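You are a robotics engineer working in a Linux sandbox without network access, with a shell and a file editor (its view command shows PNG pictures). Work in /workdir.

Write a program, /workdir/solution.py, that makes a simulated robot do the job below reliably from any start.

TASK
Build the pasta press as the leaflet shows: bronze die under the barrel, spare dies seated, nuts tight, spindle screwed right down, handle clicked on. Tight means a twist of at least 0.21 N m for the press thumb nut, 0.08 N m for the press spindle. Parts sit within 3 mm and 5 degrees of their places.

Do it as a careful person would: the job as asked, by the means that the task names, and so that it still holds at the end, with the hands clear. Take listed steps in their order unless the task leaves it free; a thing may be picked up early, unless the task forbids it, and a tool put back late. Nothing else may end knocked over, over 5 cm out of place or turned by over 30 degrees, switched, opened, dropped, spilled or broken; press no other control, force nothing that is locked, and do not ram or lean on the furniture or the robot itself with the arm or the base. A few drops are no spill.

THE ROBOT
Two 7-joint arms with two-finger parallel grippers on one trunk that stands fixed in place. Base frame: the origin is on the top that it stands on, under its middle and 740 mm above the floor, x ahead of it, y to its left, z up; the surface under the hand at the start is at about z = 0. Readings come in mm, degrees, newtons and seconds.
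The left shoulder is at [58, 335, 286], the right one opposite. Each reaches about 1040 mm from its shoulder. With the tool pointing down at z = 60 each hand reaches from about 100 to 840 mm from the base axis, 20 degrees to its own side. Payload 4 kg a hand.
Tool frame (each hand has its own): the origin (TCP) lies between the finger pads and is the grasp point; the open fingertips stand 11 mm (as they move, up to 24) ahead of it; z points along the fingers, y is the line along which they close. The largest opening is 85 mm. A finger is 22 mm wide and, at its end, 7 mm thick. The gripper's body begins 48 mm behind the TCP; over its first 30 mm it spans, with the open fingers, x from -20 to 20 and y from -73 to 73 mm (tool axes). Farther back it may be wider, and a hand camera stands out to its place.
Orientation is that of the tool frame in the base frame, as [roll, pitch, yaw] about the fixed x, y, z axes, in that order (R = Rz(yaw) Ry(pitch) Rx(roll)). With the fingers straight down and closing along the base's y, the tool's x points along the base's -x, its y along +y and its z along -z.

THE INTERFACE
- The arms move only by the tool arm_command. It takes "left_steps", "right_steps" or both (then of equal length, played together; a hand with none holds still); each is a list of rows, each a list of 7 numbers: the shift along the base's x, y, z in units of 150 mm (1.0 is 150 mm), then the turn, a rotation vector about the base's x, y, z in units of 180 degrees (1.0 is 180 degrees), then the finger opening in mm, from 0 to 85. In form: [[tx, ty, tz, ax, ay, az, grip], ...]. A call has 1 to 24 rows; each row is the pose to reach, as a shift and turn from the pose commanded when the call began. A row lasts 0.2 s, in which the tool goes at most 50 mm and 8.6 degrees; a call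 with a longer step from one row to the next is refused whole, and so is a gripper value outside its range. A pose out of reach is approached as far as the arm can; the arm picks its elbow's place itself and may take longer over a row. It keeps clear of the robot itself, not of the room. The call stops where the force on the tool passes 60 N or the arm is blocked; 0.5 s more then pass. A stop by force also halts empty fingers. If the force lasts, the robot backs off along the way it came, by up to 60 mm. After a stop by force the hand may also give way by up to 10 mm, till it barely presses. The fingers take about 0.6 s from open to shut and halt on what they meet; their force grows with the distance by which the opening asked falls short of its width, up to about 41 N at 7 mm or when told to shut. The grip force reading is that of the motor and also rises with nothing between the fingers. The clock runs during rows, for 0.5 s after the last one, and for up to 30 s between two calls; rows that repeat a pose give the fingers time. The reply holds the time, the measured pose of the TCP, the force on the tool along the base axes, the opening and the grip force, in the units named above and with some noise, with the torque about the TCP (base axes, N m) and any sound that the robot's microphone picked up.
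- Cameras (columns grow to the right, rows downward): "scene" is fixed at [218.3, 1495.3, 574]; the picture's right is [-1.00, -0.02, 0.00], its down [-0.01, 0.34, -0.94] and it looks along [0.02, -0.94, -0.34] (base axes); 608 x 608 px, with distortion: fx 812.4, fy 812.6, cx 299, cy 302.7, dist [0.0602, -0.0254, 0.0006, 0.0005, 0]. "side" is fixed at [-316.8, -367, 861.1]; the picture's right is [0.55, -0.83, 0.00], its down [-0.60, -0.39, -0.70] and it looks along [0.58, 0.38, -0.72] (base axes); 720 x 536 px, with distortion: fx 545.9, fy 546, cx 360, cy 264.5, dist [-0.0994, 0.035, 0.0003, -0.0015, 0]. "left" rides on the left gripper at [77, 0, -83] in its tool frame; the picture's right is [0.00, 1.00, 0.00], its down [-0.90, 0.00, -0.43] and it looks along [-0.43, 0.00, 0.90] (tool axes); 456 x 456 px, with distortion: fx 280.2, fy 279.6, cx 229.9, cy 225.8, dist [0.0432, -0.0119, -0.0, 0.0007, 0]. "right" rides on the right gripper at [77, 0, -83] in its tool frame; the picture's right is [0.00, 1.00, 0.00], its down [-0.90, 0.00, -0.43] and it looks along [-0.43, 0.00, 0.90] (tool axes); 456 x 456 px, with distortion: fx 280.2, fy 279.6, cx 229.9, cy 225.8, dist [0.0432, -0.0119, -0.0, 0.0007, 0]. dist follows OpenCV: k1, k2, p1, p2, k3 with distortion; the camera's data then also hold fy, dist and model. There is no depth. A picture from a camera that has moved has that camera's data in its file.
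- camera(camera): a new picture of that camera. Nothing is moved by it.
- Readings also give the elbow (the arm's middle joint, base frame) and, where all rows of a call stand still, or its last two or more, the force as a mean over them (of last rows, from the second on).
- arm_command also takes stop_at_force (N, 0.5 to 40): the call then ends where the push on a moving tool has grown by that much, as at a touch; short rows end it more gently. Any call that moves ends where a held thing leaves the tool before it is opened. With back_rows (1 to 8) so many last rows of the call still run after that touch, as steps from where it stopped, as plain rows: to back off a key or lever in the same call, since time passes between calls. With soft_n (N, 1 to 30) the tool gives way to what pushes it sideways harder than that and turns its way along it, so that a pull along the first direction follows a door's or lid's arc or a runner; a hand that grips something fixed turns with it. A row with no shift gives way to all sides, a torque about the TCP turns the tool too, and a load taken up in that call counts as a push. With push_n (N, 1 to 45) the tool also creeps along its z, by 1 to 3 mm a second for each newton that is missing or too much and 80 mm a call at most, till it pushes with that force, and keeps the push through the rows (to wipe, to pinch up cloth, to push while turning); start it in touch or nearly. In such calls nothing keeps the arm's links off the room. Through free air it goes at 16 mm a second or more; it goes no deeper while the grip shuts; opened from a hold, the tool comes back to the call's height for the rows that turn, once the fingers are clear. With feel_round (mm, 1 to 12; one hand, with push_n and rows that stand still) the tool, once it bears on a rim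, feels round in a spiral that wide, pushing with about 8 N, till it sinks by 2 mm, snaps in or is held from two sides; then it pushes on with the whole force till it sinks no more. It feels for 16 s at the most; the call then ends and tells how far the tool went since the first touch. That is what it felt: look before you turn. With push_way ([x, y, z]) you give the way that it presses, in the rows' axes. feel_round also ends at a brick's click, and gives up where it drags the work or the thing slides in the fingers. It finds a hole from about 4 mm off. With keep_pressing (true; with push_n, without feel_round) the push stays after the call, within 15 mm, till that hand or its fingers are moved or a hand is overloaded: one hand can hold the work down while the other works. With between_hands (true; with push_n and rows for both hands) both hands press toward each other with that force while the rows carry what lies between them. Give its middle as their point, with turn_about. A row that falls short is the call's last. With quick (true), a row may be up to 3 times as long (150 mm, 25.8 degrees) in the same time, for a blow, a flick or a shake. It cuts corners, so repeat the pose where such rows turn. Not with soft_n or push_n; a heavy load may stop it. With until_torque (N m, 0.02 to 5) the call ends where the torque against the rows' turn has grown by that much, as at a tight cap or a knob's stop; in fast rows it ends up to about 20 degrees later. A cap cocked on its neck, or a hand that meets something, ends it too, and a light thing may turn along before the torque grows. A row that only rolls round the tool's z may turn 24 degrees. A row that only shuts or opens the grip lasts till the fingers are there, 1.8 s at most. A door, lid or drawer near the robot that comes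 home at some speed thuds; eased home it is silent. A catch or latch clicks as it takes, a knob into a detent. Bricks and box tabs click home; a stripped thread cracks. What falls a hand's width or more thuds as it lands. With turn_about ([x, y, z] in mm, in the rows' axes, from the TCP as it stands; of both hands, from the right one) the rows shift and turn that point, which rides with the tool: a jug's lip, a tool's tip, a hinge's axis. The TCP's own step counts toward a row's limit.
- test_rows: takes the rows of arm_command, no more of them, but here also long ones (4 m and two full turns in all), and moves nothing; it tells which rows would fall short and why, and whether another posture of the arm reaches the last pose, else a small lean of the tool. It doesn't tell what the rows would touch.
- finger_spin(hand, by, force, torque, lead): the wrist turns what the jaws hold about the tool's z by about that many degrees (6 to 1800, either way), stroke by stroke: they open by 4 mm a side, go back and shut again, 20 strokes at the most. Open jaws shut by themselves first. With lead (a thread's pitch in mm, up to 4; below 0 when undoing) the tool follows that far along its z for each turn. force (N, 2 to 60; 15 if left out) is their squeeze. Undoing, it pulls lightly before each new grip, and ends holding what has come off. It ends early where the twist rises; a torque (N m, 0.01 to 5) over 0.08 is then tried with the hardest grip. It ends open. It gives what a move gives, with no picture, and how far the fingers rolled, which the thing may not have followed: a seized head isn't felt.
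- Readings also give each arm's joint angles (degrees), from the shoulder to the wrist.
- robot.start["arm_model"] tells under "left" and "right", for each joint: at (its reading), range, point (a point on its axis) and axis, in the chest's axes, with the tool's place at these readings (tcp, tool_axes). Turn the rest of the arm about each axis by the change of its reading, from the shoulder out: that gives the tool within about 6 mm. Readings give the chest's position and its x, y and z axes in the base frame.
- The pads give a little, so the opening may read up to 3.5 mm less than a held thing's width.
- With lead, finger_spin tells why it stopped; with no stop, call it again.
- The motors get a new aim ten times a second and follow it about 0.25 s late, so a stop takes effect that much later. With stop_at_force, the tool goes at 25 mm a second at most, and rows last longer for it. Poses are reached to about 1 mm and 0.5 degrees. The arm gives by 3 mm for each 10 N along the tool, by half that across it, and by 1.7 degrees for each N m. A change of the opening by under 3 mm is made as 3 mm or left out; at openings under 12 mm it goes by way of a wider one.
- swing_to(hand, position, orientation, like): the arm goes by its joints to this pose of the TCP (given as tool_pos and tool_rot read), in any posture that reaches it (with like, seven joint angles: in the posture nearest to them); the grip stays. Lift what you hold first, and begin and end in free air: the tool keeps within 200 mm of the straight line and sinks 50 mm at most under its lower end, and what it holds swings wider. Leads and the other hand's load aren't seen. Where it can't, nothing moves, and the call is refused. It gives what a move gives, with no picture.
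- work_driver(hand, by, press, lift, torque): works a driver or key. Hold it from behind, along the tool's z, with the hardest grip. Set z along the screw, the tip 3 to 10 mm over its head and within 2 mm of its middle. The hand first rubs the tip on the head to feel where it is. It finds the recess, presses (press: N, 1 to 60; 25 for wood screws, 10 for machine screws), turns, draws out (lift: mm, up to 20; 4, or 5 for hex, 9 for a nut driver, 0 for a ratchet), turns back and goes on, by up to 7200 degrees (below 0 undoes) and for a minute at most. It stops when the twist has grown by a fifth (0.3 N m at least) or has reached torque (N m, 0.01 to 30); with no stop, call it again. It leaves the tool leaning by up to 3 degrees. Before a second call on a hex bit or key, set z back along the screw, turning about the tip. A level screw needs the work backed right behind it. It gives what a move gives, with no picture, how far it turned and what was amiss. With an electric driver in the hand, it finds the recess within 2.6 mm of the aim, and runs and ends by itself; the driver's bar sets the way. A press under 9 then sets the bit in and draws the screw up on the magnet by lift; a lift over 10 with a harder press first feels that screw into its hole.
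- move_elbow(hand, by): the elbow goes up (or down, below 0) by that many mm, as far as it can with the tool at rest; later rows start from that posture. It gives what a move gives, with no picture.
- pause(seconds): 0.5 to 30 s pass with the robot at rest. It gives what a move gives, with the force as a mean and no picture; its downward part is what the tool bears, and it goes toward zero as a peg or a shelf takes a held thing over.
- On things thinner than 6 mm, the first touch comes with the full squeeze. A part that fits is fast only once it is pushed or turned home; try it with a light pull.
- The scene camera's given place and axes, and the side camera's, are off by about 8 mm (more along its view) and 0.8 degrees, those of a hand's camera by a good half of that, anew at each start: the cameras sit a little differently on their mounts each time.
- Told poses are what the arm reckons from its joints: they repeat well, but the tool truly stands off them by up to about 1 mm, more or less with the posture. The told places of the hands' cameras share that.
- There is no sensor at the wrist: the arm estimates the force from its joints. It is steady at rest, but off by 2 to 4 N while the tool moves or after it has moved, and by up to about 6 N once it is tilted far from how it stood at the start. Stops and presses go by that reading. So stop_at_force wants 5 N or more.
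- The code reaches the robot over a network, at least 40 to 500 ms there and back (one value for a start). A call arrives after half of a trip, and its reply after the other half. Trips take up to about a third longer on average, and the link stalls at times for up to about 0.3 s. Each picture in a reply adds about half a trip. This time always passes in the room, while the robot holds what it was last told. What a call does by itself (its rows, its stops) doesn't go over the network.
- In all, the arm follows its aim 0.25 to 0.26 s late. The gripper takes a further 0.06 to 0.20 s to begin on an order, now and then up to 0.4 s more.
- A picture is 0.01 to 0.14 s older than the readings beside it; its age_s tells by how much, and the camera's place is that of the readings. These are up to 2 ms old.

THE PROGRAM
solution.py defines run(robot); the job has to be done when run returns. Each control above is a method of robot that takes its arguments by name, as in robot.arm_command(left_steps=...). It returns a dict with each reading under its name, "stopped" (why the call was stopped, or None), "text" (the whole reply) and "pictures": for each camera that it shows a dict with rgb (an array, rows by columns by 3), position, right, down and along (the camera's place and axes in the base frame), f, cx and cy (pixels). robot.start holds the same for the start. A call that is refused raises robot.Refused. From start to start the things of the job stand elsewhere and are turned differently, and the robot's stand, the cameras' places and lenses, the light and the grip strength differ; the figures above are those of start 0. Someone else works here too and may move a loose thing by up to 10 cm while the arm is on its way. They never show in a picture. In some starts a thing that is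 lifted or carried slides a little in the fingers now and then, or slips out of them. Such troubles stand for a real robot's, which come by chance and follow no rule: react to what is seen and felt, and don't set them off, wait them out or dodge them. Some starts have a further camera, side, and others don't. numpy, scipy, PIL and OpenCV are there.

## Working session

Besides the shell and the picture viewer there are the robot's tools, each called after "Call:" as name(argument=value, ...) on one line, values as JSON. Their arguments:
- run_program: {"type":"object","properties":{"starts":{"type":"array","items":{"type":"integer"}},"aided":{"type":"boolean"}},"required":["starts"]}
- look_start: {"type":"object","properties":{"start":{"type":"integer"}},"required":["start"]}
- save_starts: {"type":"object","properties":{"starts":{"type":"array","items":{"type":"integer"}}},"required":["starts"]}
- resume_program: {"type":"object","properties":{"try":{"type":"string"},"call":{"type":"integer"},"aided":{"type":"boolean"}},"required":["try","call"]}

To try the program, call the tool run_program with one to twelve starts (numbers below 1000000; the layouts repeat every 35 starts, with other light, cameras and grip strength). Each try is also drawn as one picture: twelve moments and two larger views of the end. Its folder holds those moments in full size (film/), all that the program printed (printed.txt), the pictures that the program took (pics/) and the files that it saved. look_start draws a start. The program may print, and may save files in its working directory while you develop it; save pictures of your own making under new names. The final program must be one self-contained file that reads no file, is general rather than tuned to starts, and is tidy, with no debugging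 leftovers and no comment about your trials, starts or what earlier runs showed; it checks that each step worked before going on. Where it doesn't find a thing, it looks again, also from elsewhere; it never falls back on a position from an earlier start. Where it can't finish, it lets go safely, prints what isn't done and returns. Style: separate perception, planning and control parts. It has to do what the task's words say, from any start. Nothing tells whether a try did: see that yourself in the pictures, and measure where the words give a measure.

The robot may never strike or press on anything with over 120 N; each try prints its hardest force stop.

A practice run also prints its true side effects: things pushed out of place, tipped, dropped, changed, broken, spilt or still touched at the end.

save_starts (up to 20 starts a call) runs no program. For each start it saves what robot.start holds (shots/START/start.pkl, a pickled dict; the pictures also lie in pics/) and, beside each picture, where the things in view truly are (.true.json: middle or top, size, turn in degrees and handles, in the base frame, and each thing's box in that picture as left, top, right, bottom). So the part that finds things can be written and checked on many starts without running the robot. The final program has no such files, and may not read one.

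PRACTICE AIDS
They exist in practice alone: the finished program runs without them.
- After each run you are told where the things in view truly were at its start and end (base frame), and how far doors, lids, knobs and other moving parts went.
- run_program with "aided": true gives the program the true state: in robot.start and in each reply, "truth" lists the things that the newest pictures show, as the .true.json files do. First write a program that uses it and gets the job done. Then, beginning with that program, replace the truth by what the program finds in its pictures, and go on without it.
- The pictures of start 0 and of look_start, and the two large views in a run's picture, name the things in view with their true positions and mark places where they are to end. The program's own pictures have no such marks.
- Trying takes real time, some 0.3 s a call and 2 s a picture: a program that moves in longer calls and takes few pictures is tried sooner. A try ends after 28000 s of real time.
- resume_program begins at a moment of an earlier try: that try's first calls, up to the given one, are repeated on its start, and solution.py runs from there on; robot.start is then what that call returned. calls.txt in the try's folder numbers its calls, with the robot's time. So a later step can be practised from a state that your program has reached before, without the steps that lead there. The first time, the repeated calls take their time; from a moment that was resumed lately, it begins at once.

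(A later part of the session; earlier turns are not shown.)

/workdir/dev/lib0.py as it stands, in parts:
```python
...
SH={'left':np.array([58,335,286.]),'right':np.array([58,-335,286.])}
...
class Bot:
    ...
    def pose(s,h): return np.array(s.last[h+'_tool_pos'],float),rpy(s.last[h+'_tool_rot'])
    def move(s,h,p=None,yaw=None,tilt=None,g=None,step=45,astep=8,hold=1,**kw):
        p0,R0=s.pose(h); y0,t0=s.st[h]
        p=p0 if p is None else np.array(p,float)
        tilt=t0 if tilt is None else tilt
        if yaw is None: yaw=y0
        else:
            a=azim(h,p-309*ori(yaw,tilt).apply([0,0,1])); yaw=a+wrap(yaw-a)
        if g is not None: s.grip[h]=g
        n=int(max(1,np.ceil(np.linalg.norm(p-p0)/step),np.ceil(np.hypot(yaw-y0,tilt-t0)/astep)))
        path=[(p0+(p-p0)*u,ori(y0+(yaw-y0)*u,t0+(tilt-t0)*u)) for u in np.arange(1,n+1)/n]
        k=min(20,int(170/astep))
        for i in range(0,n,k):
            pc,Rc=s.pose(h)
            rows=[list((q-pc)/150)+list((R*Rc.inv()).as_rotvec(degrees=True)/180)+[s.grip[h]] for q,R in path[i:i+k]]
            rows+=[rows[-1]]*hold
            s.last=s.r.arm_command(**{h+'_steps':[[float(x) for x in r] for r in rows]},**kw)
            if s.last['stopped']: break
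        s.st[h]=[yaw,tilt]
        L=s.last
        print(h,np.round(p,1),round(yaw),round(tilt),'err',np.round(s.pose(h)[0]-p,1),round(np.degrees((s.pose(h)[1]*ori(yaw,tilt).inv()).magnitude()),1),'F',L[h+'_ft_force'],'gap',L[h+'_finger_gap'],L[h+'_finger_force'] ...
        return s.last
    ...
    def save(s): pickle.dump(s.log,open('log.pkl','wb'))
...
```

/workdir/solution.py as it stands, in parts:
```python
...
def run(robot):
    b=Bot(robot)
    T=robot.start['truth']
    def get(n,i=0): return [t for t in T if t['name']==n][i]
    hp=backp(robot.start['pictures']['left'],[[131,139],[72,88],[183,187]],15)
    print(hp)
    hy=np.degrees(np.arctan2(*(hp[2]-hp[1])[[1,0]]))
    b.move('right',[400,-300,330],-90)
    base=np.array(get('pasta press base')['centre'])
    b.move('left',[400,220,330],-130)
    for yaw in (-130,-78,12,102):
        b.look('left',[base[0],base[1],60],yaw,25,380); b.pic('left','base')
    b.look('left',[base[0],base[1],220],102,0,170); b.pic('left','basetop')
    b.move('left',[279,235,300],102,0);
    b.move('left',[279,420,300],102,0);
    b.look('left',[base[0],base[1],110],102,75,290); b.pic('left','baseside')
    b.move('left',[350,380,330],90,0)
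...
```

Call:
run_program(starts=[0], aided=true)

```text
start 0: the program crashed; ended at 352 s after 220 calls; force stops 0; side effects: press dish is still touched; picture: runs/005_start0/film.png
truly, at the start (base frame, mm): pasta press base middle [279.0, 235.0, 110.0], turned 12.0 degrees; catch dish middle [452.0, 554.0, 12.0], turned -158.0 degrees; white die middle [172.0, 53.0, 8.0], turned 157.0 degrees; red die middle [276.0, -182.0, 8.0], turned 151.0 degrees; short press column middle [357.0, -165.0, 31.0], turned -69.0 degrees; long press column middle [435.0, -132.0, 60.0], turned -90.0 degrees; short press column middle [501.0, -102.0, 31.0], turned 87.0 degrees; long press column middle [435.0, -187.0, 60.0], turned -90.0 degrees; die plate middle [336.0, 416.0, 6.0], turned -145.0 degrees; bronze die middle [86.0, -101.0, 8.0], turned -117.0 degrees; press barrel middle [158.0, 520.0, 32.0], turned 127.0 degrees; press piston middle [630.0, -215.0, 38.0], turned 50.0 degrees; press bridge middle [510.0, 393.0, 11.0], turned -83.0 degrees; press thumb nut middle [254.0, -12.0, 8.0], turned -3.0 degrees; press thumb nut middle [342.0, -101.0, 8.0], turned -179.0 degrees; press spindle middle [435.0, -244.0, 52.0], turned -90.0 degrees
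truly, at the end (base frame, mm): pasta press base middle [279.0, 235.0, 110.0], turned 12.0 degrees; catch dish middle [400.0, -4.0, 366.0], turned -90.0 degrees; white die middle [172.0, 53.0, 8.0], turned 157.0 degrees; red die middle [276.0, -181.0, 8.0], turned 150.0 degrees; short press column middle [357.0, -164.0, 31.0], turned -70.0 degrees; long press column middle [435.0, -132.0, 60.0], turned -90.0 degrees; short press column middle [501.0, -102.0, 31.0], turned 87.0 degrees; long press column middle [435.0, -187.0, 60.0], turned -90.0 degrees; die plate middle [345.0, 421.0, 6.0], turned -145.0 degrees; bronze die middle [86.0, -101.0, 8.0], turned -117.0 degrees; press barrel middle [158.0, 520.0, 32.0], turned 127.0 degrees; press piston middle [630.0, -214.0, 38.0], turned 50.0 degrees; press bridge middle [510.0, 394.0, 11.0], turned -83.0 degrees; press thumb nut middle [254.0, -12.0, 8.0], turned -3.0 degrees; press thumb nut middle [341.0, -100.0, 8.0], turned -180.0 degrees; press spindle middle [435.0, -244.0, 52.0], turned -95.0 degrees
, 103, 10, 78, -28] stop None
left [336. 416.  50.] 35 0 err [ 0.3 -0.1  0.5] 0.3 F [0.9, -1.2, -0.8] gap 56.1 41.0 J [-47, 35, -40, 134, 51, 28, -70] stop None
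left [336. 416.  20.] 35 0 err [ 0.  -0.5  3. ] 0.5 F [-1.2, 1.0, 8.8] gap 56.1 40.6 J [-41, 37, -32, 135, 59, 21, -77] stop None
left [336.  415.5  23. ] 35 0 err [-0.4  0.6 -2.9] 0.5 F [1.3, 0.4, 1.5] gap 81.5 0.0 J [-40, 38, -30, 135, 60, 21, -79] stop None
left [336. 416. 330.] 35 0 err [ 0.2  0.2 -0.4] 0.3 F [1.2, -0.7, 0.3] gap 81.5 0.0 J [-108, 9, -98, 103, 8, 78, -26] stop None
left [452. 554. 330.] 22 0 err [ 0.2 -0.3  0. ] 0.4 F [-0.9, -0.2, 1.1] gap 81.5 0.0 J [-67, 33, -68, 77, 31, 90, -19] stop None
left [452. 554. 110.] 22 0 err [-0.4  0.7  0.5] 0.4 F [-0.3, 0.5, 0.9] gap 81.5 0.0 J [-64, 47, -57, 100, 45, 58, -31] stop None
left [452. 554.  24.] 22 0 err [ 0.4 -0.8 -0.6] 0.4 F [0.8, -0.6, 1.3] gap 81.5 0.1 J [-60, 54, -49, 104, 54, 49, -38] stop None
left [452.4 553.2  23.4] 22 0 err [-0.1  0.8  0.4] 0.3 F [-0.3, -0.8, 2.7] gap 56.1 41.2 J [-60, 54, -48, 104, 54, 48, -39] stop None
left [452. 554. 330.] 22 0 err [-0.5 -0.3  0.4] 0.3 F [-0.4, 0.5, 0.1] gap 56.1 40.8 J [-68, 33, -68, 77, 31, 89, -19] stop None
left [400.   0. 382.] 90 0 err [ 0.1 -0.4  0.1] 0.2 F [0.4, 0.0, -0.6] gap 56.1 39.8 J [27, 25, -30, 64, 12, 94, -144] stop None
left [400.    8.5 378.5] 90 45 err [-0.7  1.1 -3.5] 1.2 F [0.1, -0.2, -8.2] gap 56.1 41.3 J [-21, 12, -46, 100, -37, 58, -96] stop None
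Traceback (most recent call last):
  File "solution.py", line 105, in run
    show('left','dish',P('catch dish',24),22,12,56)
    ~~~~^^^^^^^^^^^^^^^^^^^^^^^^^^^^^^^^^^^^^^^^^^^
  File "solution.py", line 88, in show
    b.move(h,c-drop*ori(90*sg,t).apply([0,0,1]),90*sg,t); b.pic(o,name+' t%d'%t)
    ~~~~~~^^^^^^^^^^^^^^^^^^^^^^^^^^^^^^^^^^^^^^^^^^^^^^
  File "solution.py", line 39, in move
    s.last=s.r.arm_command(**{h+'_steps':[[float(x) for x in r] for r in rows]},**kw)
           ~~~~~~~~~~~~~~~^^^^^^^^^^^^^^^^^^^^^^^^^^^^^^^^^^^^^^^^^^^^^^^^^^^^^^^^^^^
Refused: row 1 steps farther than a row can; nothing moved
```

```bash
cd /workdir; cut -c1-170 runs/005_start0/printed.txt | sed -n '1,34p'; ls runs/005_start0/pics | grep png | tr '\n' ' '
cat > dev/sheet.py <<'E'
import sys
from PIL import Image,ImageDraw
def sheet(items,n,out,size=456,crop=None):
    W=Image.new('RGB',(size*n,size*((len(items)+n-1)//n)))
    for i,(im,t) in enumerate(items):
        if isinstance(im,str): im=Image.open(im)
        elif not isinstance(im,Image.Image): im=Image.fromarray(im)
        if crop: im=im.crop(crop)
        im=im.convert('RGB').resize((size,size),Image.LANCZOS); ImageDraw.Draw(im).text((4,4),t,fill=(255,255,0))
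        W.paste(im,((i%n)*size,(i//n)*size))
    W.save(out)
if __name__=='__main__':
    import glob
    d=sys.argv[1]; n=int(sys.argv[2]); size=int(sys.argv[3])
    sheet([(glob.glob(f'{d}/pics/{int(a):03d}_*.png')[0],a) for a in sys.argv[4:]],n,'view/a.png',size)
E
```

```text
[[467.73591115 109.23789195  15.        ]
 [415.63583857  54.70270076  15.        ]
 [525.68659467 165.40301337  15.        ]]
right [ 400. -300.  330.] -90 0 err [ 0.7 -0.3  0. ] 0.2 F [-0.1, -0.3, -0.5] gap 85.1 0.2 J [8, 4, 4, 98, 0, 78, -94] stop None
left [400. 220. 330.] -130 0 err [-0.2  0.1  0.2] 0.2 F [0.6, 1.0, 0.7] gap 85.1 0.1 J [-20, 10, -45, 94, 7, 79, 104] stop None
left [224.9 170.5 320.8] -130 0 err [-0.6 -0.1 -0.2] 0.4 F [0.6, 0.6, 1.2] gap 85.1 0.0 J [-19, -16, -45, 112, -12, 80, 107] stop None
left [296.5 152.6 320.8] -78 0 err [ 0.9 -0.3  0.1] 0.5 F [-0.1, 0.5, 0.9] gap 85.1 0.2 J [-34, 0, -68, 104, -1, 75, 44] stop None
left [361.4 252.5 320.8] 12 0 err [-0.2  0.8 -0.1] 0.4 F [0.1, 0.1, 1.0] gap 85.1 0.0 J [-38, 3, -54, 102, 3, 76, -28] stop None
left [261.5 317.4 320.8] 102 0 err [-0.2 -0.3 -0.1] 0.1 F [1.9, -0.8, 1.3] gap 85.1 0.1 J [-61, -22, -41, 115, -14, 82, -78] stop None
left [286.1 201.8 282. ] 102 -25 err [ 0.7 -0.5 -0.1] 0.3 F [-0.5, -0.2, 1.6] gap 85.1 0.0 J [-81, -43, -82, 103, -18, 89, -97] stop None
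left [279. 235. 300.] 102 0 err [-0.8  0.6 -0.5] 0.3 F [-0.7, -0.7, 3.9] gap 85.1 0.0 J [-66, -26, -58, 115, -22, 80, -87] stop None
left [279. 420. 300.] 102 0 err [-0.3  0.4  0.1] 0.4 F [0.4, 0.4, 1.6] gap 85.1 0.1 J [-70, -10, -38, 115, -6, 74, -68] stop None
left [244.3 398.4 189.9] 102 50 err [ 0.6 -1.2  0.6] 0.3 F [-0.3, -2.0, 2.9] gap 85.1 0.0 J [-83, 27, -22, 126, -23, 70, -27] stop None
left [350. 380. 330.] 90 0 err [-0.7  1.6 -0.6] 0.5 F [0.5, -0.4, 1.3] gap 85.1 0.0 J [-52, -1, -41, 103, 0, 77, -79] stop None
right [330. -50. 330.] -78 0 err [-0.3  0.2 -0.3] 0.3 F [0.1, -0.5, 0.2] gap 85.1 0.0 J [34, 12, -14, 90, 3, 79, -126] stop None
right [287.8 193.7 139.4] -78 10 err [-0.4 -0.   0.1] 0.3 F [0.2, -1.0, -1.5] gap 85.1 0.0 J [55, 40, -14, 83, 4, 50, -146] stop None
right [330. -50. 330.] -78 0 err [ 0.3 -0.8  0.5] 0.1 F [-0.5, 1.0, -0.2] gap 85.1 0.1 J [35, 12, -13, 90, 2, 79, -126] stop None
left [400.   67.  403.9] 90 65 err [ 0.  -1.2  0.2] 0.1 F [0.2, -2.7, 2.2] gap 85.1 0.1 J [-46, 17, -53, 110, -58, 66, -67] stop None
right [ 435. -244.  330.] -90 0 err [ 0.5 -1.2  0. ] 0.2 F [0.4, 1.5, -0.3] gap 45.2 0.0 J [13, 10, 1, 91, 0, 79, -103] stop None
right [ 435. -244.  162.] -90 0 err [-0.5  1.6  0.4] 0.2 F [0.8, 0.2, 0.8] gap 45.2 0.1 J [14, 21, 1, 111, 0, 48, -103] stop None
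right [ 435. -244.   92.] -90 0 err [ 0.2 -0.5 -0.5] 0.3 F [-0.4, 0.8, 0.4] gap 45.2 0.0 J [12, 28, -1, 116, 0, 36, -103] stop None
right [ 435.2 -244.5   91.5] -90 0 err [-0.1  0.   0.3] 0.2 F [-0.9, 0.2, 0.3] gap 28.1 40.5 J [12, 28, -1, 116, 0, 36, -103] stop None
right [ 435. -244.  330.] -90 0 err [-0.1  0.4  0.8] 0.4 F [-0.5, 0.3, -2.3] gap 28.1 40.6 J [13, 10, 0, 91, 0, 79, -102] stop None
right [400.   0. 415.] -90 0 err [ 0.1  0.2 -0.4] 0.2 F [0.2, 0.2, -1.3] gap 28.1 40.7 J [40, 23, -8, 58, 3, 99, -136] stop None
right [400.  -31.8 401.8] -90 45 err [ 0.6 -0.6 -0.7] 0.3 F [0.1, -0.1, -2.8] gap 28.1 41.2 J [8, 7, -6, 99, -46, 70, -88] stop None
right [400.  -44.8 373.9] -90 85 err [-0.2 -0.3  0.3] 0.4 F [-3.4, -0.5, -3.3] gap 28.1 40.9 J [-19, 26, -20, 123, -82, 79, -33] stop None
right [400.   0. 415.] -90 0 err [-0.1  0.8  0.5] 0.2 F [0.0, -0.2, -1.4] gap 28.1 40.5 J [40, 23, -6, 58, 2, 99, -136] stop None
right [ 435. -244.  330.] -90 0 err [-0.6 -0.4 -0.2] 0.4 F [1.0, 0.3, -0.5] gap 28.1 41.0 J [15, 11, 2, 90, -1, 79, -102] stop None
right [ 435. -244.  122.] -90 0 err [ 0.1  0.2 -0.2] 0.2 F [0.2, 0.1, -0.8] gap 28.1 40.8 J [15, 25, 3, 114, -2, 41, -101] stop None
right [ 435. -244.   92.] -90 0 err [-0.1  0.   0.2] 0.2 F [-0.8, -0.3, 0.9] gap 28.1 40.5 J [15, 28, 3, 116, -2, 36, -100] stop None
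right [ 434.9 -244.    92.2] -90 0 err [ 0.   0.1 -0.1] 0.5 F [-0.8, 1.6, 0.4] gap 44.9 0.1 J [15, 28, 3, 116, -2, 36, -101] stop None
right [ 435. -244.  330.] -90 0 err [ 0.6 -0.6  0. ] 0.3 F [-0.1, 0.1, -1.4] gap 44.9 0.1 J [16, 10, 4, 91, -1, 79, -102] stop None
right [ 276. -182.  330.] 0 0 err [-0.1  0.3  0. ] 0.3 F [0.7, -0.2, 0.0] gap 64.7 0.2 J [25, -6, -9, 108, -1, 78, -33] stop None
right [ 276. -182.  110.] 0 0 err [-0.7  0.4  0.1] 0.3 F [-0.3, 0.4, 0.5] gap 64.7 0.1 J [27, 15, -9, 135, 5, 30, -39] stop None
000_left.png 000_right.png 000_scene.png 000_side.png 006_left.png 009_left.png 011_left.png 014_left.png 016_left.png 021_left.png 026_right.png 033_right.png 037_right.png 040_left.png 041_right.png 044_left.png 046_left.png 058_right.png 062_right.png 066_left.png 067_right.png 069_left.png 071_left.png 083_right.png 087_right.png 091_left.png 092_right.png 094_left.png 096_left.png 107_right.png 111_right.png 114_left.png 115_right.png 118_left.png 120_left.png 131_right.png 134_right.png 137_left.png 138_right.png 141_left.png 143_left.png 153_right.png 157_right.png 160_left.png 161_right.png 163_left.png 165_left.png 178_left.png 181_left.png 185_right.png 186_left.png 188_right.png 190_right.png 200_left.png 204_left.png 208_right.png 209_left.png 211_right.png 213_right.png 225_left.png 228_left.png 231_right.png 232_left.png 234_right.png 236_right.png 246_left.png 250_left.png 253_right.png 254_left.png 256_right.png 
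```

```bash
cd /workdir; python3 dev/sheet.py runs/005_start0 3 600 6 11 14 16 21 26
```

```text
(no output)
```

View /workdir/view/a.png

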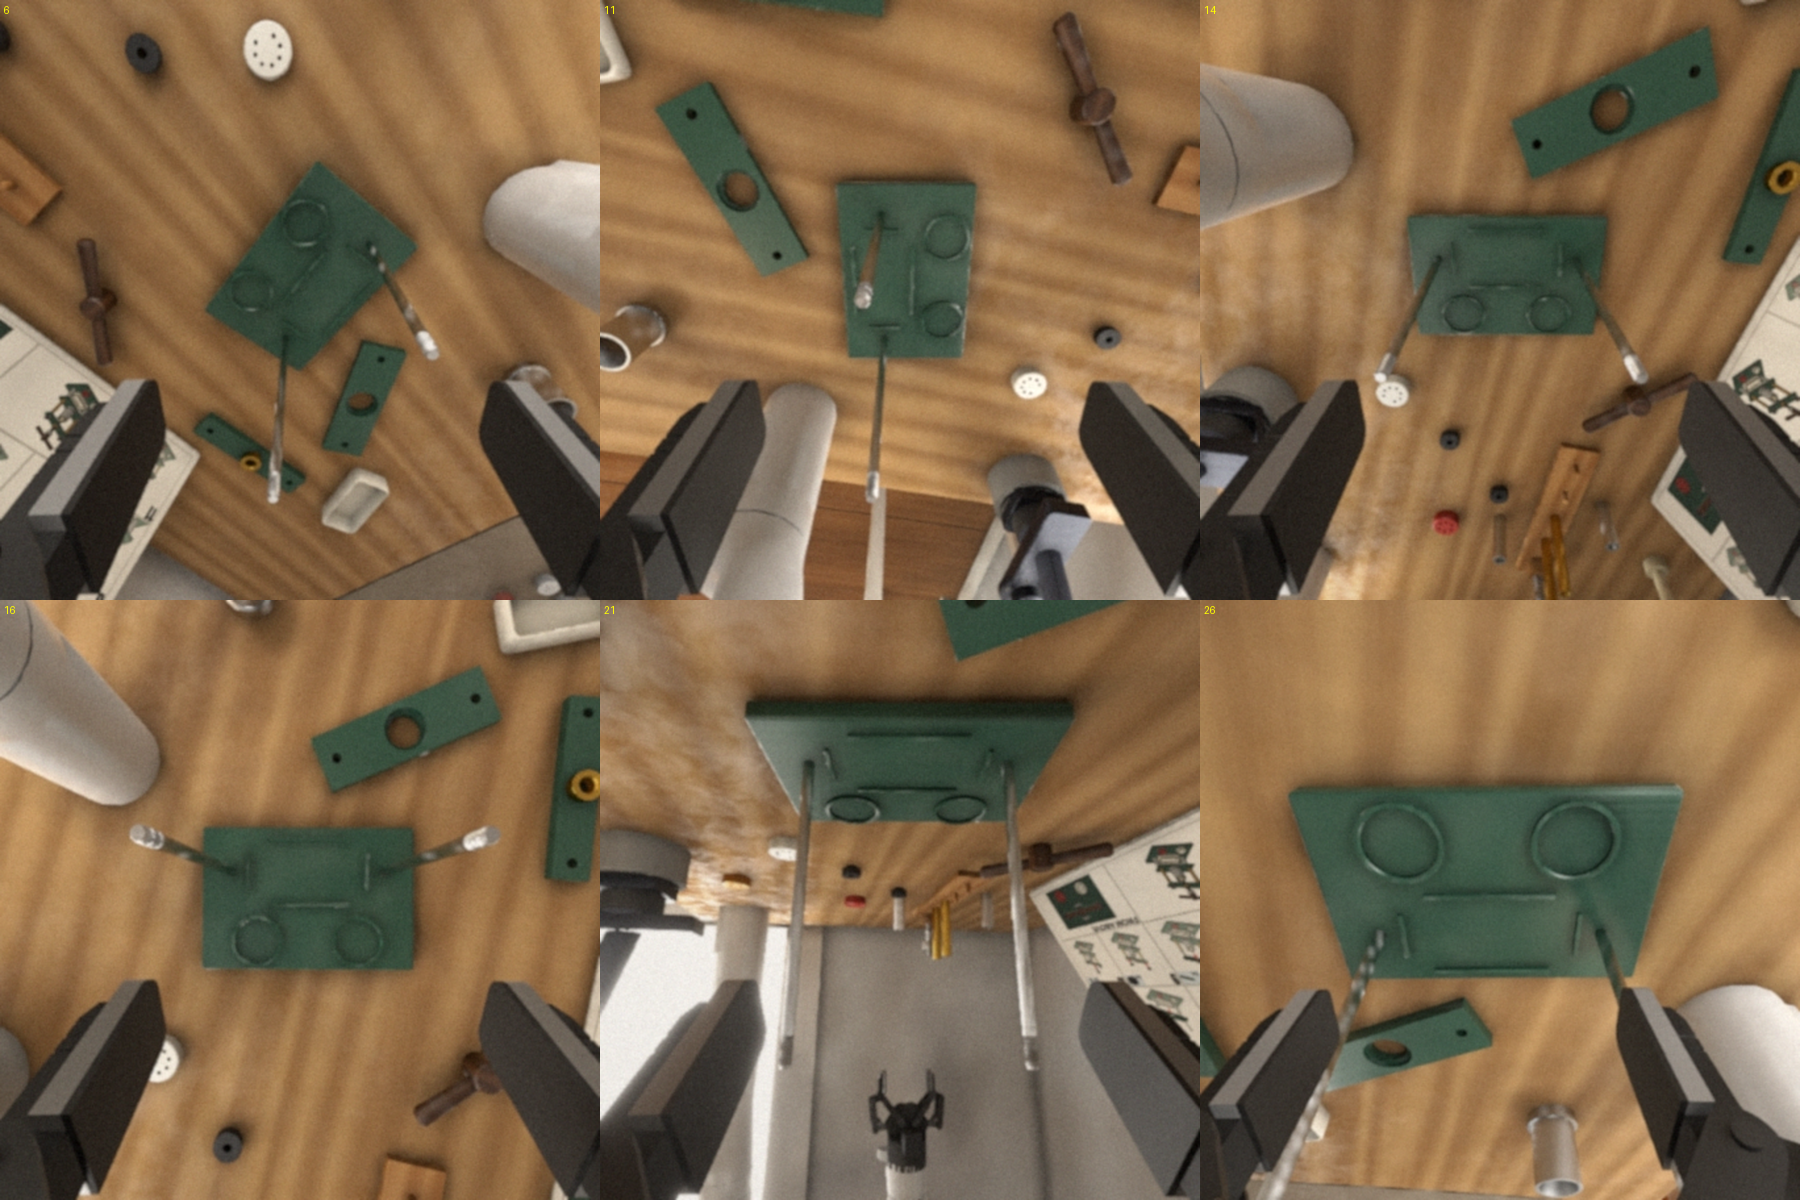

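```bash
cd /workdir; python3 - <<'E'
import sys; sys.path.insert(0,'dev')
from sheet import sheet
import glob
d='runs/005_start0'
f=lambda a:glob.glob(f'{d}/pics/{a:03d}_*.png')[0]
from PIL import Image
it=[(Image.open(f(a)).rotate(180),str(a)) for a in (40,44,46,66,69,71,91,94,96,160,163,165)]
sheet(it,6,'view/a.png',320,(118,118,338,338))
it=[(Image.open(f(a)).rotate(180),str(a)) for a in (114,118,137,143,185,188,190,208,213,231,236,253)]
sheet(it,4,'view/b.png',420,(68,68,388,388))
E
```

```text
(no output)
```

View /workdir/view/a.png

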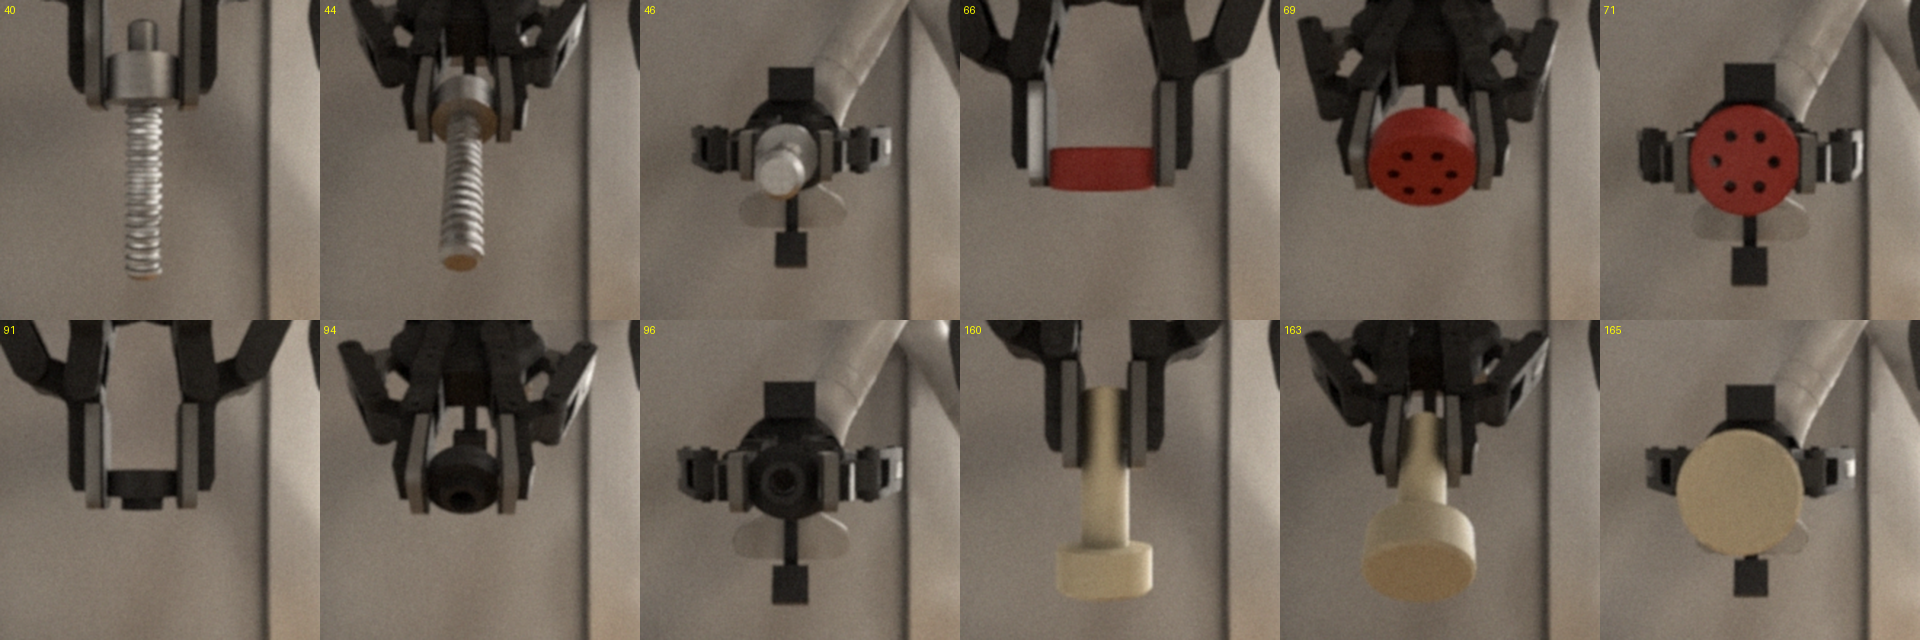

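View /workdir/view/b.png

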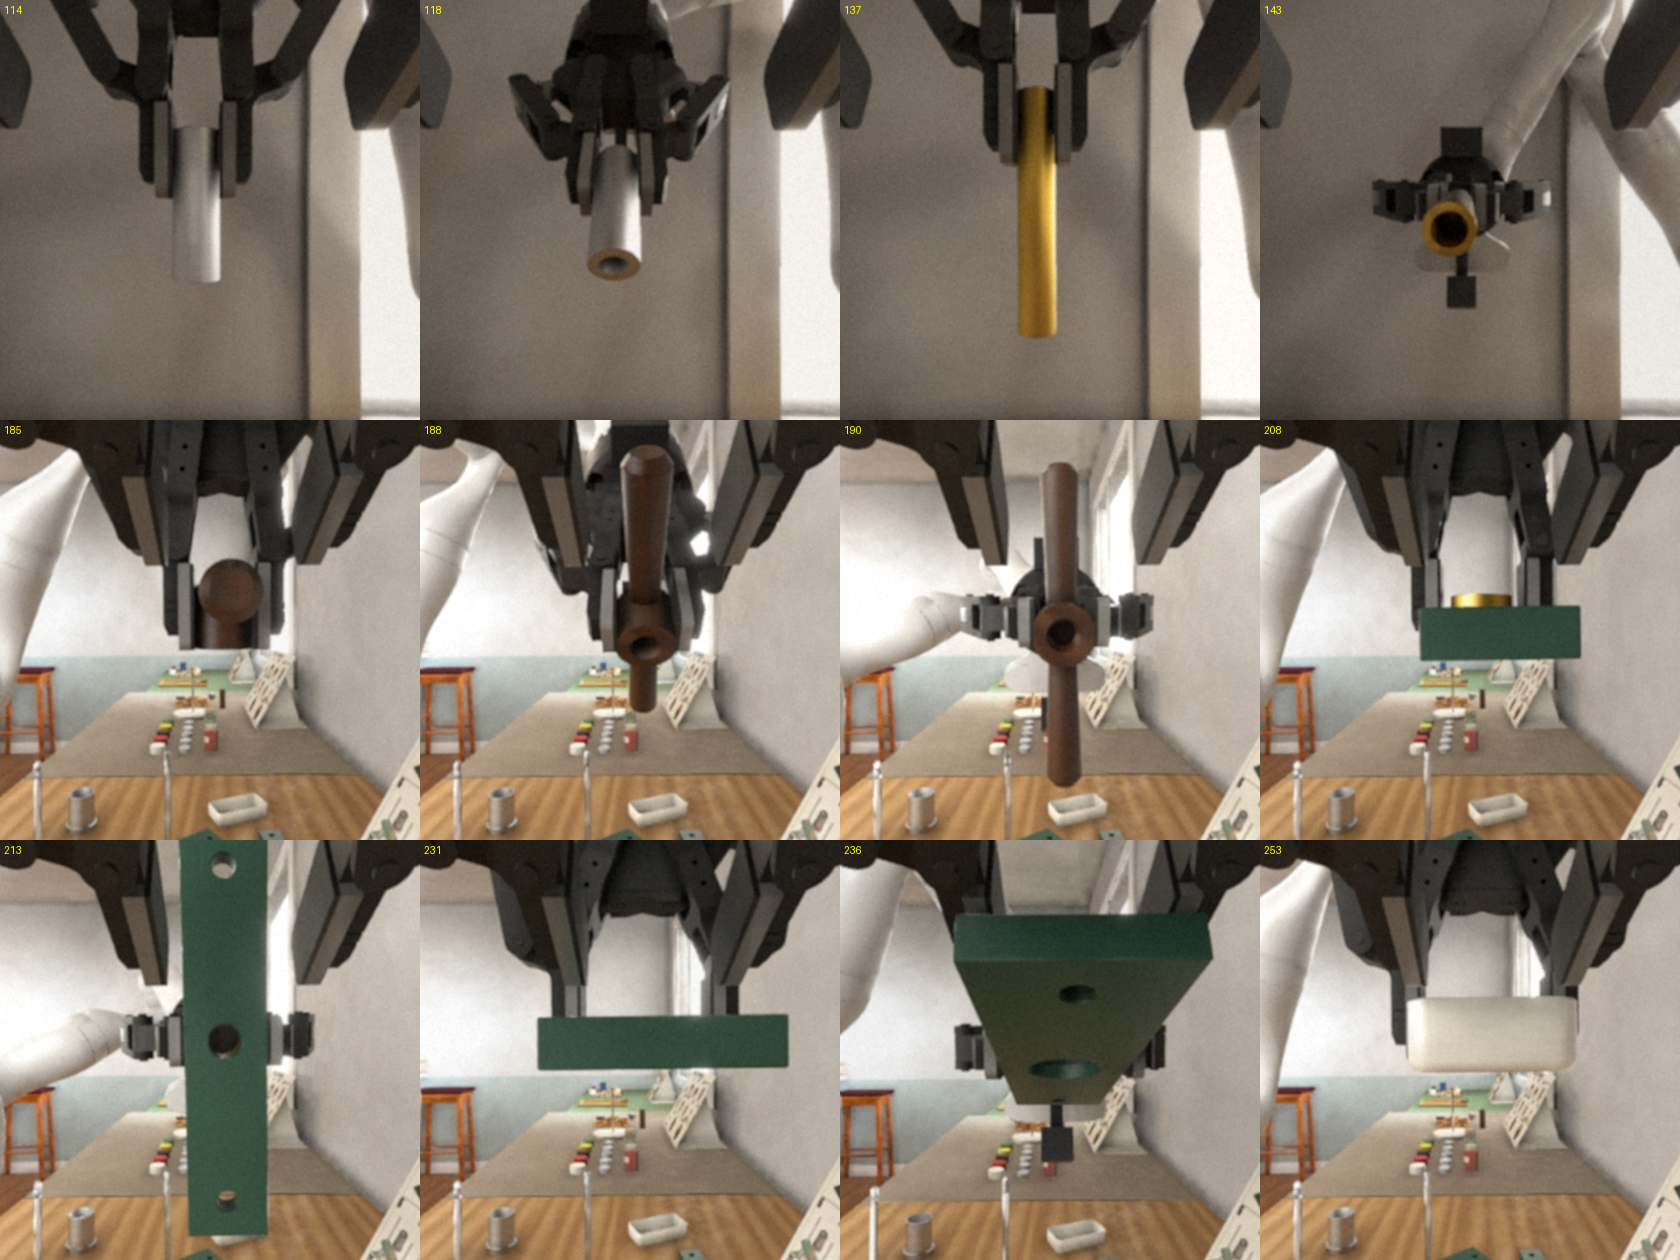

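```bash
cd /workdir; python3 dev/sheet.py runs/005_start0 5 380 33 41 58 67 83 92 107 115 131 138 178 186 200 209 232
```

```text
(no output)
```

View /workdir/view/a.png

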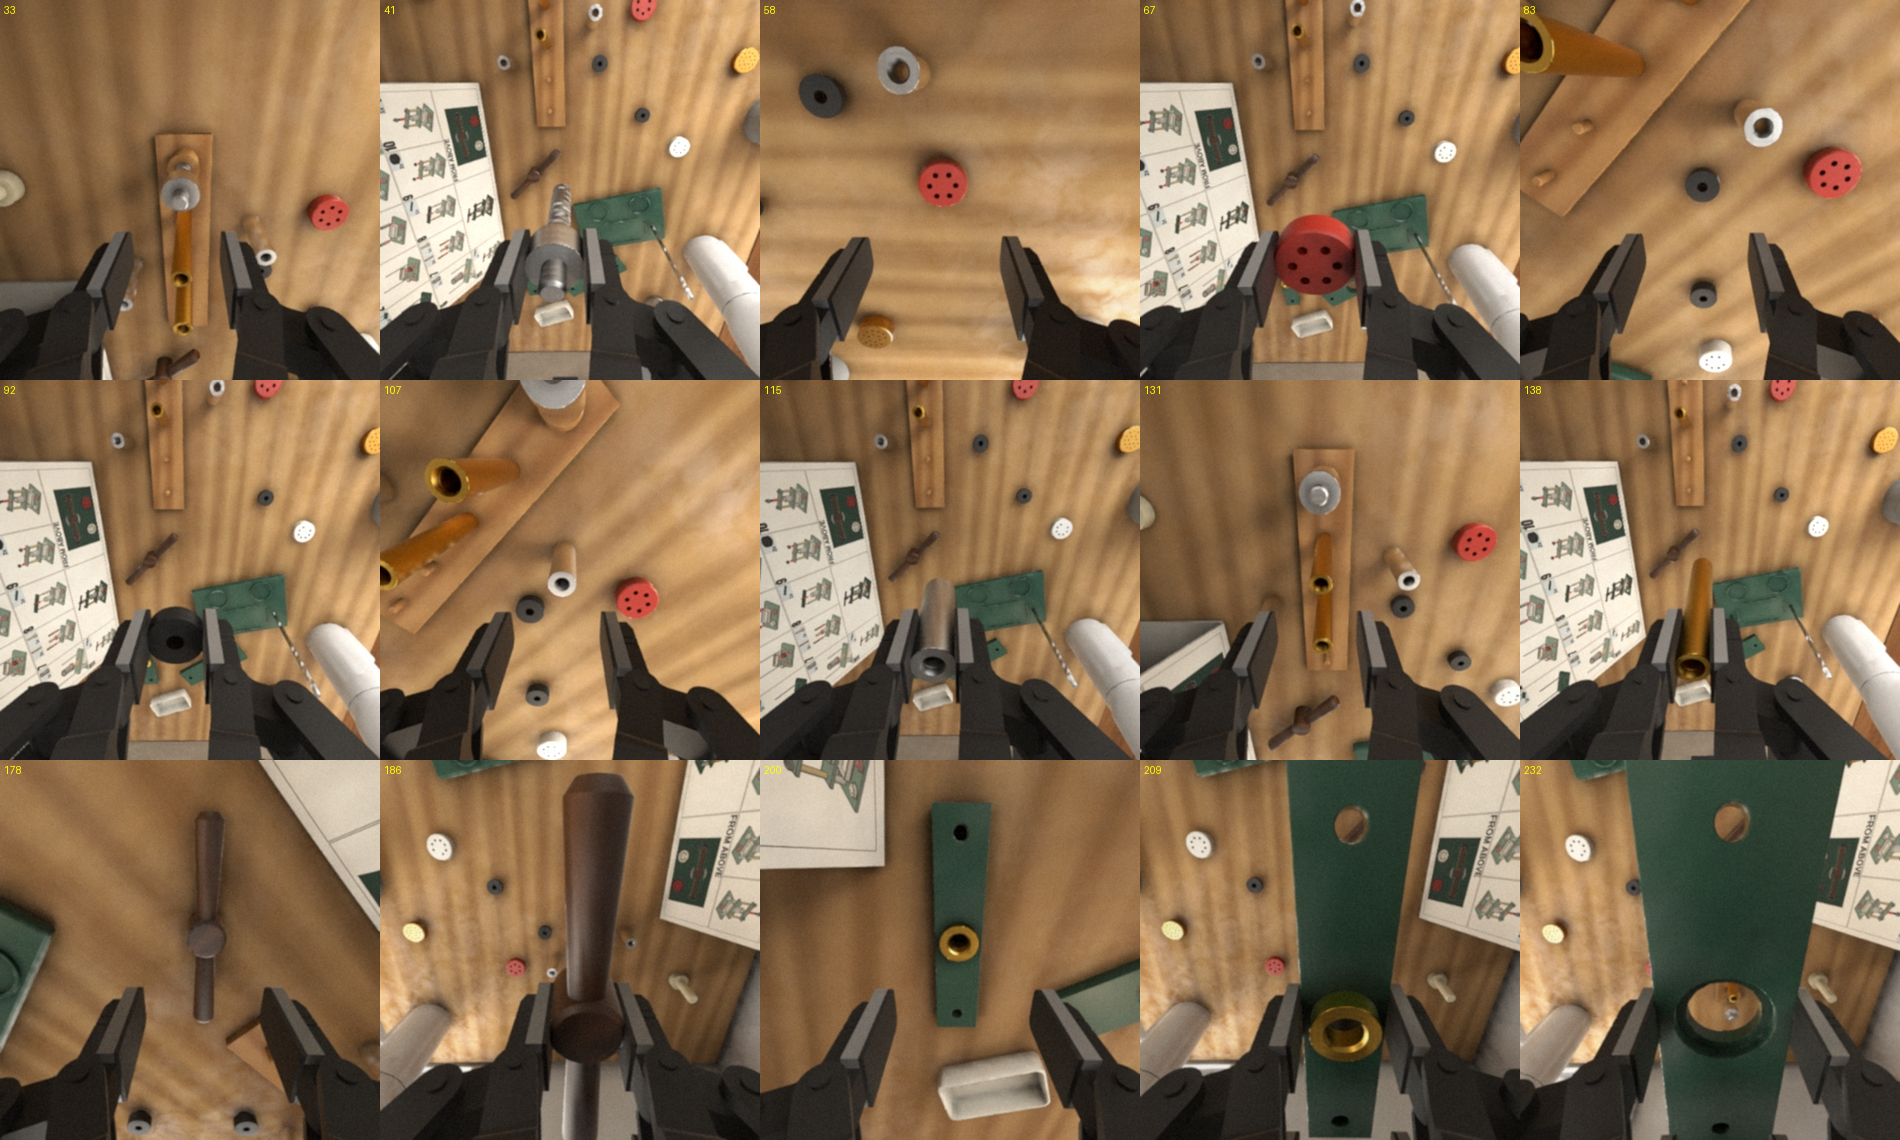

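Call:
run_program(starts=[0], aided=true)

```text
start 0: the program crashed; ended at 38 s after 27 calls; force stops 0; side effects: none; picture: runs/006_start0/film.png
truly, at the start (base frame, mm): pasta press base middle [279.0, 235.0, 110.0], turned 12.0 degrees; catch dish middle [452.0, 554.0, 12.0], turned -158.0 degrees; white die middle [172.0, 53.0, 8.0], turned 157.0 degrees; red die middle [276.0, -182.0, 8.0], turned 151.0 degrees; short press column middle [357.0, -165.0, 31.0], turned -69.0 degrees; long press column middle [435.0, -132.0, 60.0], turned -90.0 degrees; short press column middle [501.0, -102.0, 31.0], turned 87.0 degrees; long press column middle [435.0, -187.0, 60.0], turned -90.0 degrees; die plate middle [336.0, 416.0, 6.0], turned -145.0 degrees; bronze die middle [86.0, -101.0, 8.0], turned -117.0 degrees; press barrel middle [158.0, 520.0, 32.0], turned 127.0 degrees; press piston middle [630.0, -215.0, 38.0], turned 50.0 degrees; press bridge middle [510.0, 393.0, 11.0], turned -83.0 degrees; press thumb nut middle [254.0, -12.0, 8.0], turned -3.0 degrees; press thumb nut middle [342.0, -101.0, 8.0], turned -179.0 degrees; press spindle middle [435.0, -244.0, 52.0], turned -90.0 degrees
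truly, at the end (base frame, mm): pasta press base middle [279.0, 235.0, 110.0], turned 12.0 degrees; catch dish middle [452.0, 554.0, 12.0], turned -158.0 degrees; white die middle [172.0, 53.0, 8.0], turned 157.0 degrees; red die middle [276.0, -182.0, 8.0], turned 151.0 degrees; short press column middle [357.0, -165.0, 31.0], turned -69.0 degrees; long press column middle [435.0, -132.0, 60.0], turned -90.0 degrees; short press column middle [501.0, -102.0, 31.0], turned 87.0 degrees; long press column middle [435.0, -187.0, 60.0], turned -90.0 degrees; die plate middle [336.0, 416.0, 6.0], turned -145.0 degrees; bronze die middle [86.0, -101.0, 8.0], turned -117.0 degrees; press barrel middle [158.0, 520.0, 32.0], turned 127.0 degrees; press piston middle [630.0, -215.0, 38.0], turned 50.0 degrees; press bridge middle [510.0, 393.0, 11.0], turned -83.0 degrees; press thumb nut middle [254.0, -12.0, 8.0], turned -3.0 degrees; press thumb nut middle [342.0, -101.0, 8.0], turned -179.0 degrees; press spindle middle [435.0, -244.0, 52.0], turned -90.0 degrees
right [ 400. -300.  330.] -90 0 err [0.6 0.3 0.4] 0.6 F [0.2, 0.0, -0.5] gap 85.1 0.2 J [8, 5, 4, 97, -1, 78, -94] stop None
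pause [400.6, -299.7, 330.2] [179.7, 0.5, -89.7] [0.2, -0.1, -0.6]
pause [400.6, -299.7, 330.3] [179.7, 0.5, -89.7] [0.3, 0.0, -0.6]
pause [400.6, -299.7, 330.3] [179.7, 0.5, -89.7] [0.3, -0.1, -0.5]
[20, 0, 0] [420.9, -299.7, 330.1] [420.5, -299.5, 329.9] [179.7, 0.5, -89.7] [-0.9, 0.5, -0.5]
[-20, 0, 0] [400.2, -300.3, 330.2] [400.5, -300.3, 329.9] [179.7, 0.5, -89.7] [0.4, -0.1, -0.1]
[0.5, 0, 0] [401.4, -300.2, 330.0] [401.4, -300.2, 330.0] [179.7, 0.5, -89.7] [0.0, -0.1, -0.4]
[0.5, 0, 0] [401.4, -300.2, 330.0] [401.4, -300.2, 330.0] [179.7, 0.5, -89.7] [0.0, 0.0, -0.3]
[-0.5, 0, 0] [401.4, -300.2, 330.0] [401.4, -300.2, 330.0] [179.7, 0.5, -89.7] [0.0, 0.0, -0.3]
[-0.5, 0, 0] [400.6, -300.2, 330.1] [400.6, -300.2, 330.0] [179.7, 0.5, -89.7] [0.7, 0.1, -0.3]
[0, 0.3, 0] [400.5, -299.1, 329.8] [400.5, -299.2, 329.8] [179.7, 0.5, -89.7] [0.5, 0.1, -0.1]
[0, -0.3, 0] [400.5, -299.2, 329.8] [400.5, -299.2, 329.8] [179.7, 0.5, -89.7] [0.4, 0.1, -0.1]
[0, 0, -40] [400.9, -300.1, 289.4] [400.7, -300.0, 289.8] [179.7, 0.5, -89.7] [1.5, -0.3, 0.4]
[0, 0, 40] [400.4, -300.1, 330.6] [400.7, -300.0, 330.0] [179.7, 0.5, -89.7] [0.1, 0.1, -0.3]
Traceback (most recent call last):
  File "solution.py", line 74, in run
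    b.look('left',[400,0,420],90,90,260,hold=3)
    ~~~~~~^^^^^^^^^^^^^^^^^^^^^^^^^^^^^^^^^^^^^
  File "solution.py", line 47, in look
    return s.move(h,p,yaw,view-25.4,**kw)
           ~~~~~~^^^^^^^^^^^^^^^^^^^^^^^^
  File "solution.py", line 39, in move
    s.last=s.r.arm_command(**{h+'_steps':[[float(x) for x in r] for r in rows]},**kw)
           ~~~~~~~~~~~~~~~^^^^^^^^^^^^^^^^^^^^^^^^^^^^^^^^^^^^^^^^^^^^^^^^^^^^^^^^^^^
Refused: row 1 steps farther than a row can; nothing moved
```

```bash
cd /workdir; d=$(ls -d runs/* | tail -1); echo $d; cut -c1-150 $d/printed.txt | sed -n '1,14p'; ls $d/pics | grep png | tr '\n' ' '
```

```text
runs/006_start0
right [ 400. -300.  330.] -90 0 err [0.6 0.3 0.4] 0.6 F [0.2, 0.0, -0.5] gap 85.1 0.2 J [8, 5, 4, 97, -1, 78, -94] stop None
pause [400.6, -299.7, 330.2] [179.7, 0.5, -89.7] [0.2, -0.1, -0.6]
pause [400.6, -299.7, 330.3] [179.7, 0.5, -89.7] [0.3, 0.0, -0.6]
pause [400.6, -299.7, 330.3] [179.7, 0.5, -89.7] [0.3, -0.1, -0.5]
[20, 0, 0] [420.9, -299.7, 330.1] [420.5, -299.5, 329.9] [179.7, 0.5, -89.7] [-0.9, 0.5, -0.5]
[-20, 0, 0] [400.2, -300.3, 330.2] [400.5, -300.3, 329.9] [179.7, 0.5, -89.7] [0.4, -0.1, -0.1]
[0.5, 0, 0] [401.4, -300.2, 330.0] [401.4, -300.2, 330.0] [179.7, 0.5, -89.7] [0.0, -0.1, -0.4]
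[0.5, 0, 0] [401.4, -300.2, 330.0] [401.4, -300.2, 330.0] [179.7, 0.5, -89.7] [0.0, 0.0, -0.3]
[-0.5, 0, 0] [401.4, -300.2, 330.0] [401.4, -300.2, 330.0] [179.7, 0.5, -89.7] [0.0, 0.0, -0.3]
[-0.5, 0, 0] [400.6, -300.2, 330.1] [400.6, -300.2, 330.0] [179.7, 0.5, -89.7] [0.7, 0.1, -0.3]
[0, 0.3, 0] [400.5, -299.1, 329.8] [400.5, -299.2, 329.8] [179.7, 0.5, -89.7] [0.5, 0.1, -0.1]
[0, -0.3, 0] [400.5, -299.2, 329.8] [400.5, -299.2, 329.8] [179.7, 0.5, -89.7] [0.4, 0.1, -0.1]
[0, 0, -40] [400.9, -300.1, 289.4] [400.7, -300.0, 289.8] [179.7, 0.5, -89.7] [1.5, -0.3, 0.4]
[0, 0, 40] [400.4, -300.1, 330.6] [400.7, -300.0, 330.0] [179.7, 0.5, -89.7] [0.1, 0.1, -0.3]
000_left.png 000_right.png 000_scene.png 000_side.png 
```

```bash
cd /workdir; python3 - <<'E'
s=open('solution.py').read()
lib=open('dev/lib0.py').read()
run=s[len(lib):]
lib=lib.replace("        s.st={}\n","        s.st={}; s.cmd={h:s.pose(h) for h in SH}\n")
lib=lib.replace("p0,R0=s.pose(h); y0,t0=s.st[h]","p0,R0=s.cmd[h]; y0,t0=s.st[h]").replace("astep=8","astep=7.5")
lib=lib.replace("            pc,Rc=s.pose(h)\n","            pc,Rc=s.cmd[h]\n")
lib=lib.replace("            if s.last['stopped']: break\n","            s.cmd[h]=path[i:i+k][-1]\n            if s.last['stopped']: s.cmd[h]=s.pose(h); break\n")
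open('dev/lib0.py','w').write(lib)
a=run.index("    # positioning"); b=run.index("    # the right gripper")
run=run[:a]+"    b.move('right',[400,-300,330],-90)\n"+run[b:]
open('solution.py','w').write(lib+run)
E
```

```text
(no output)
```

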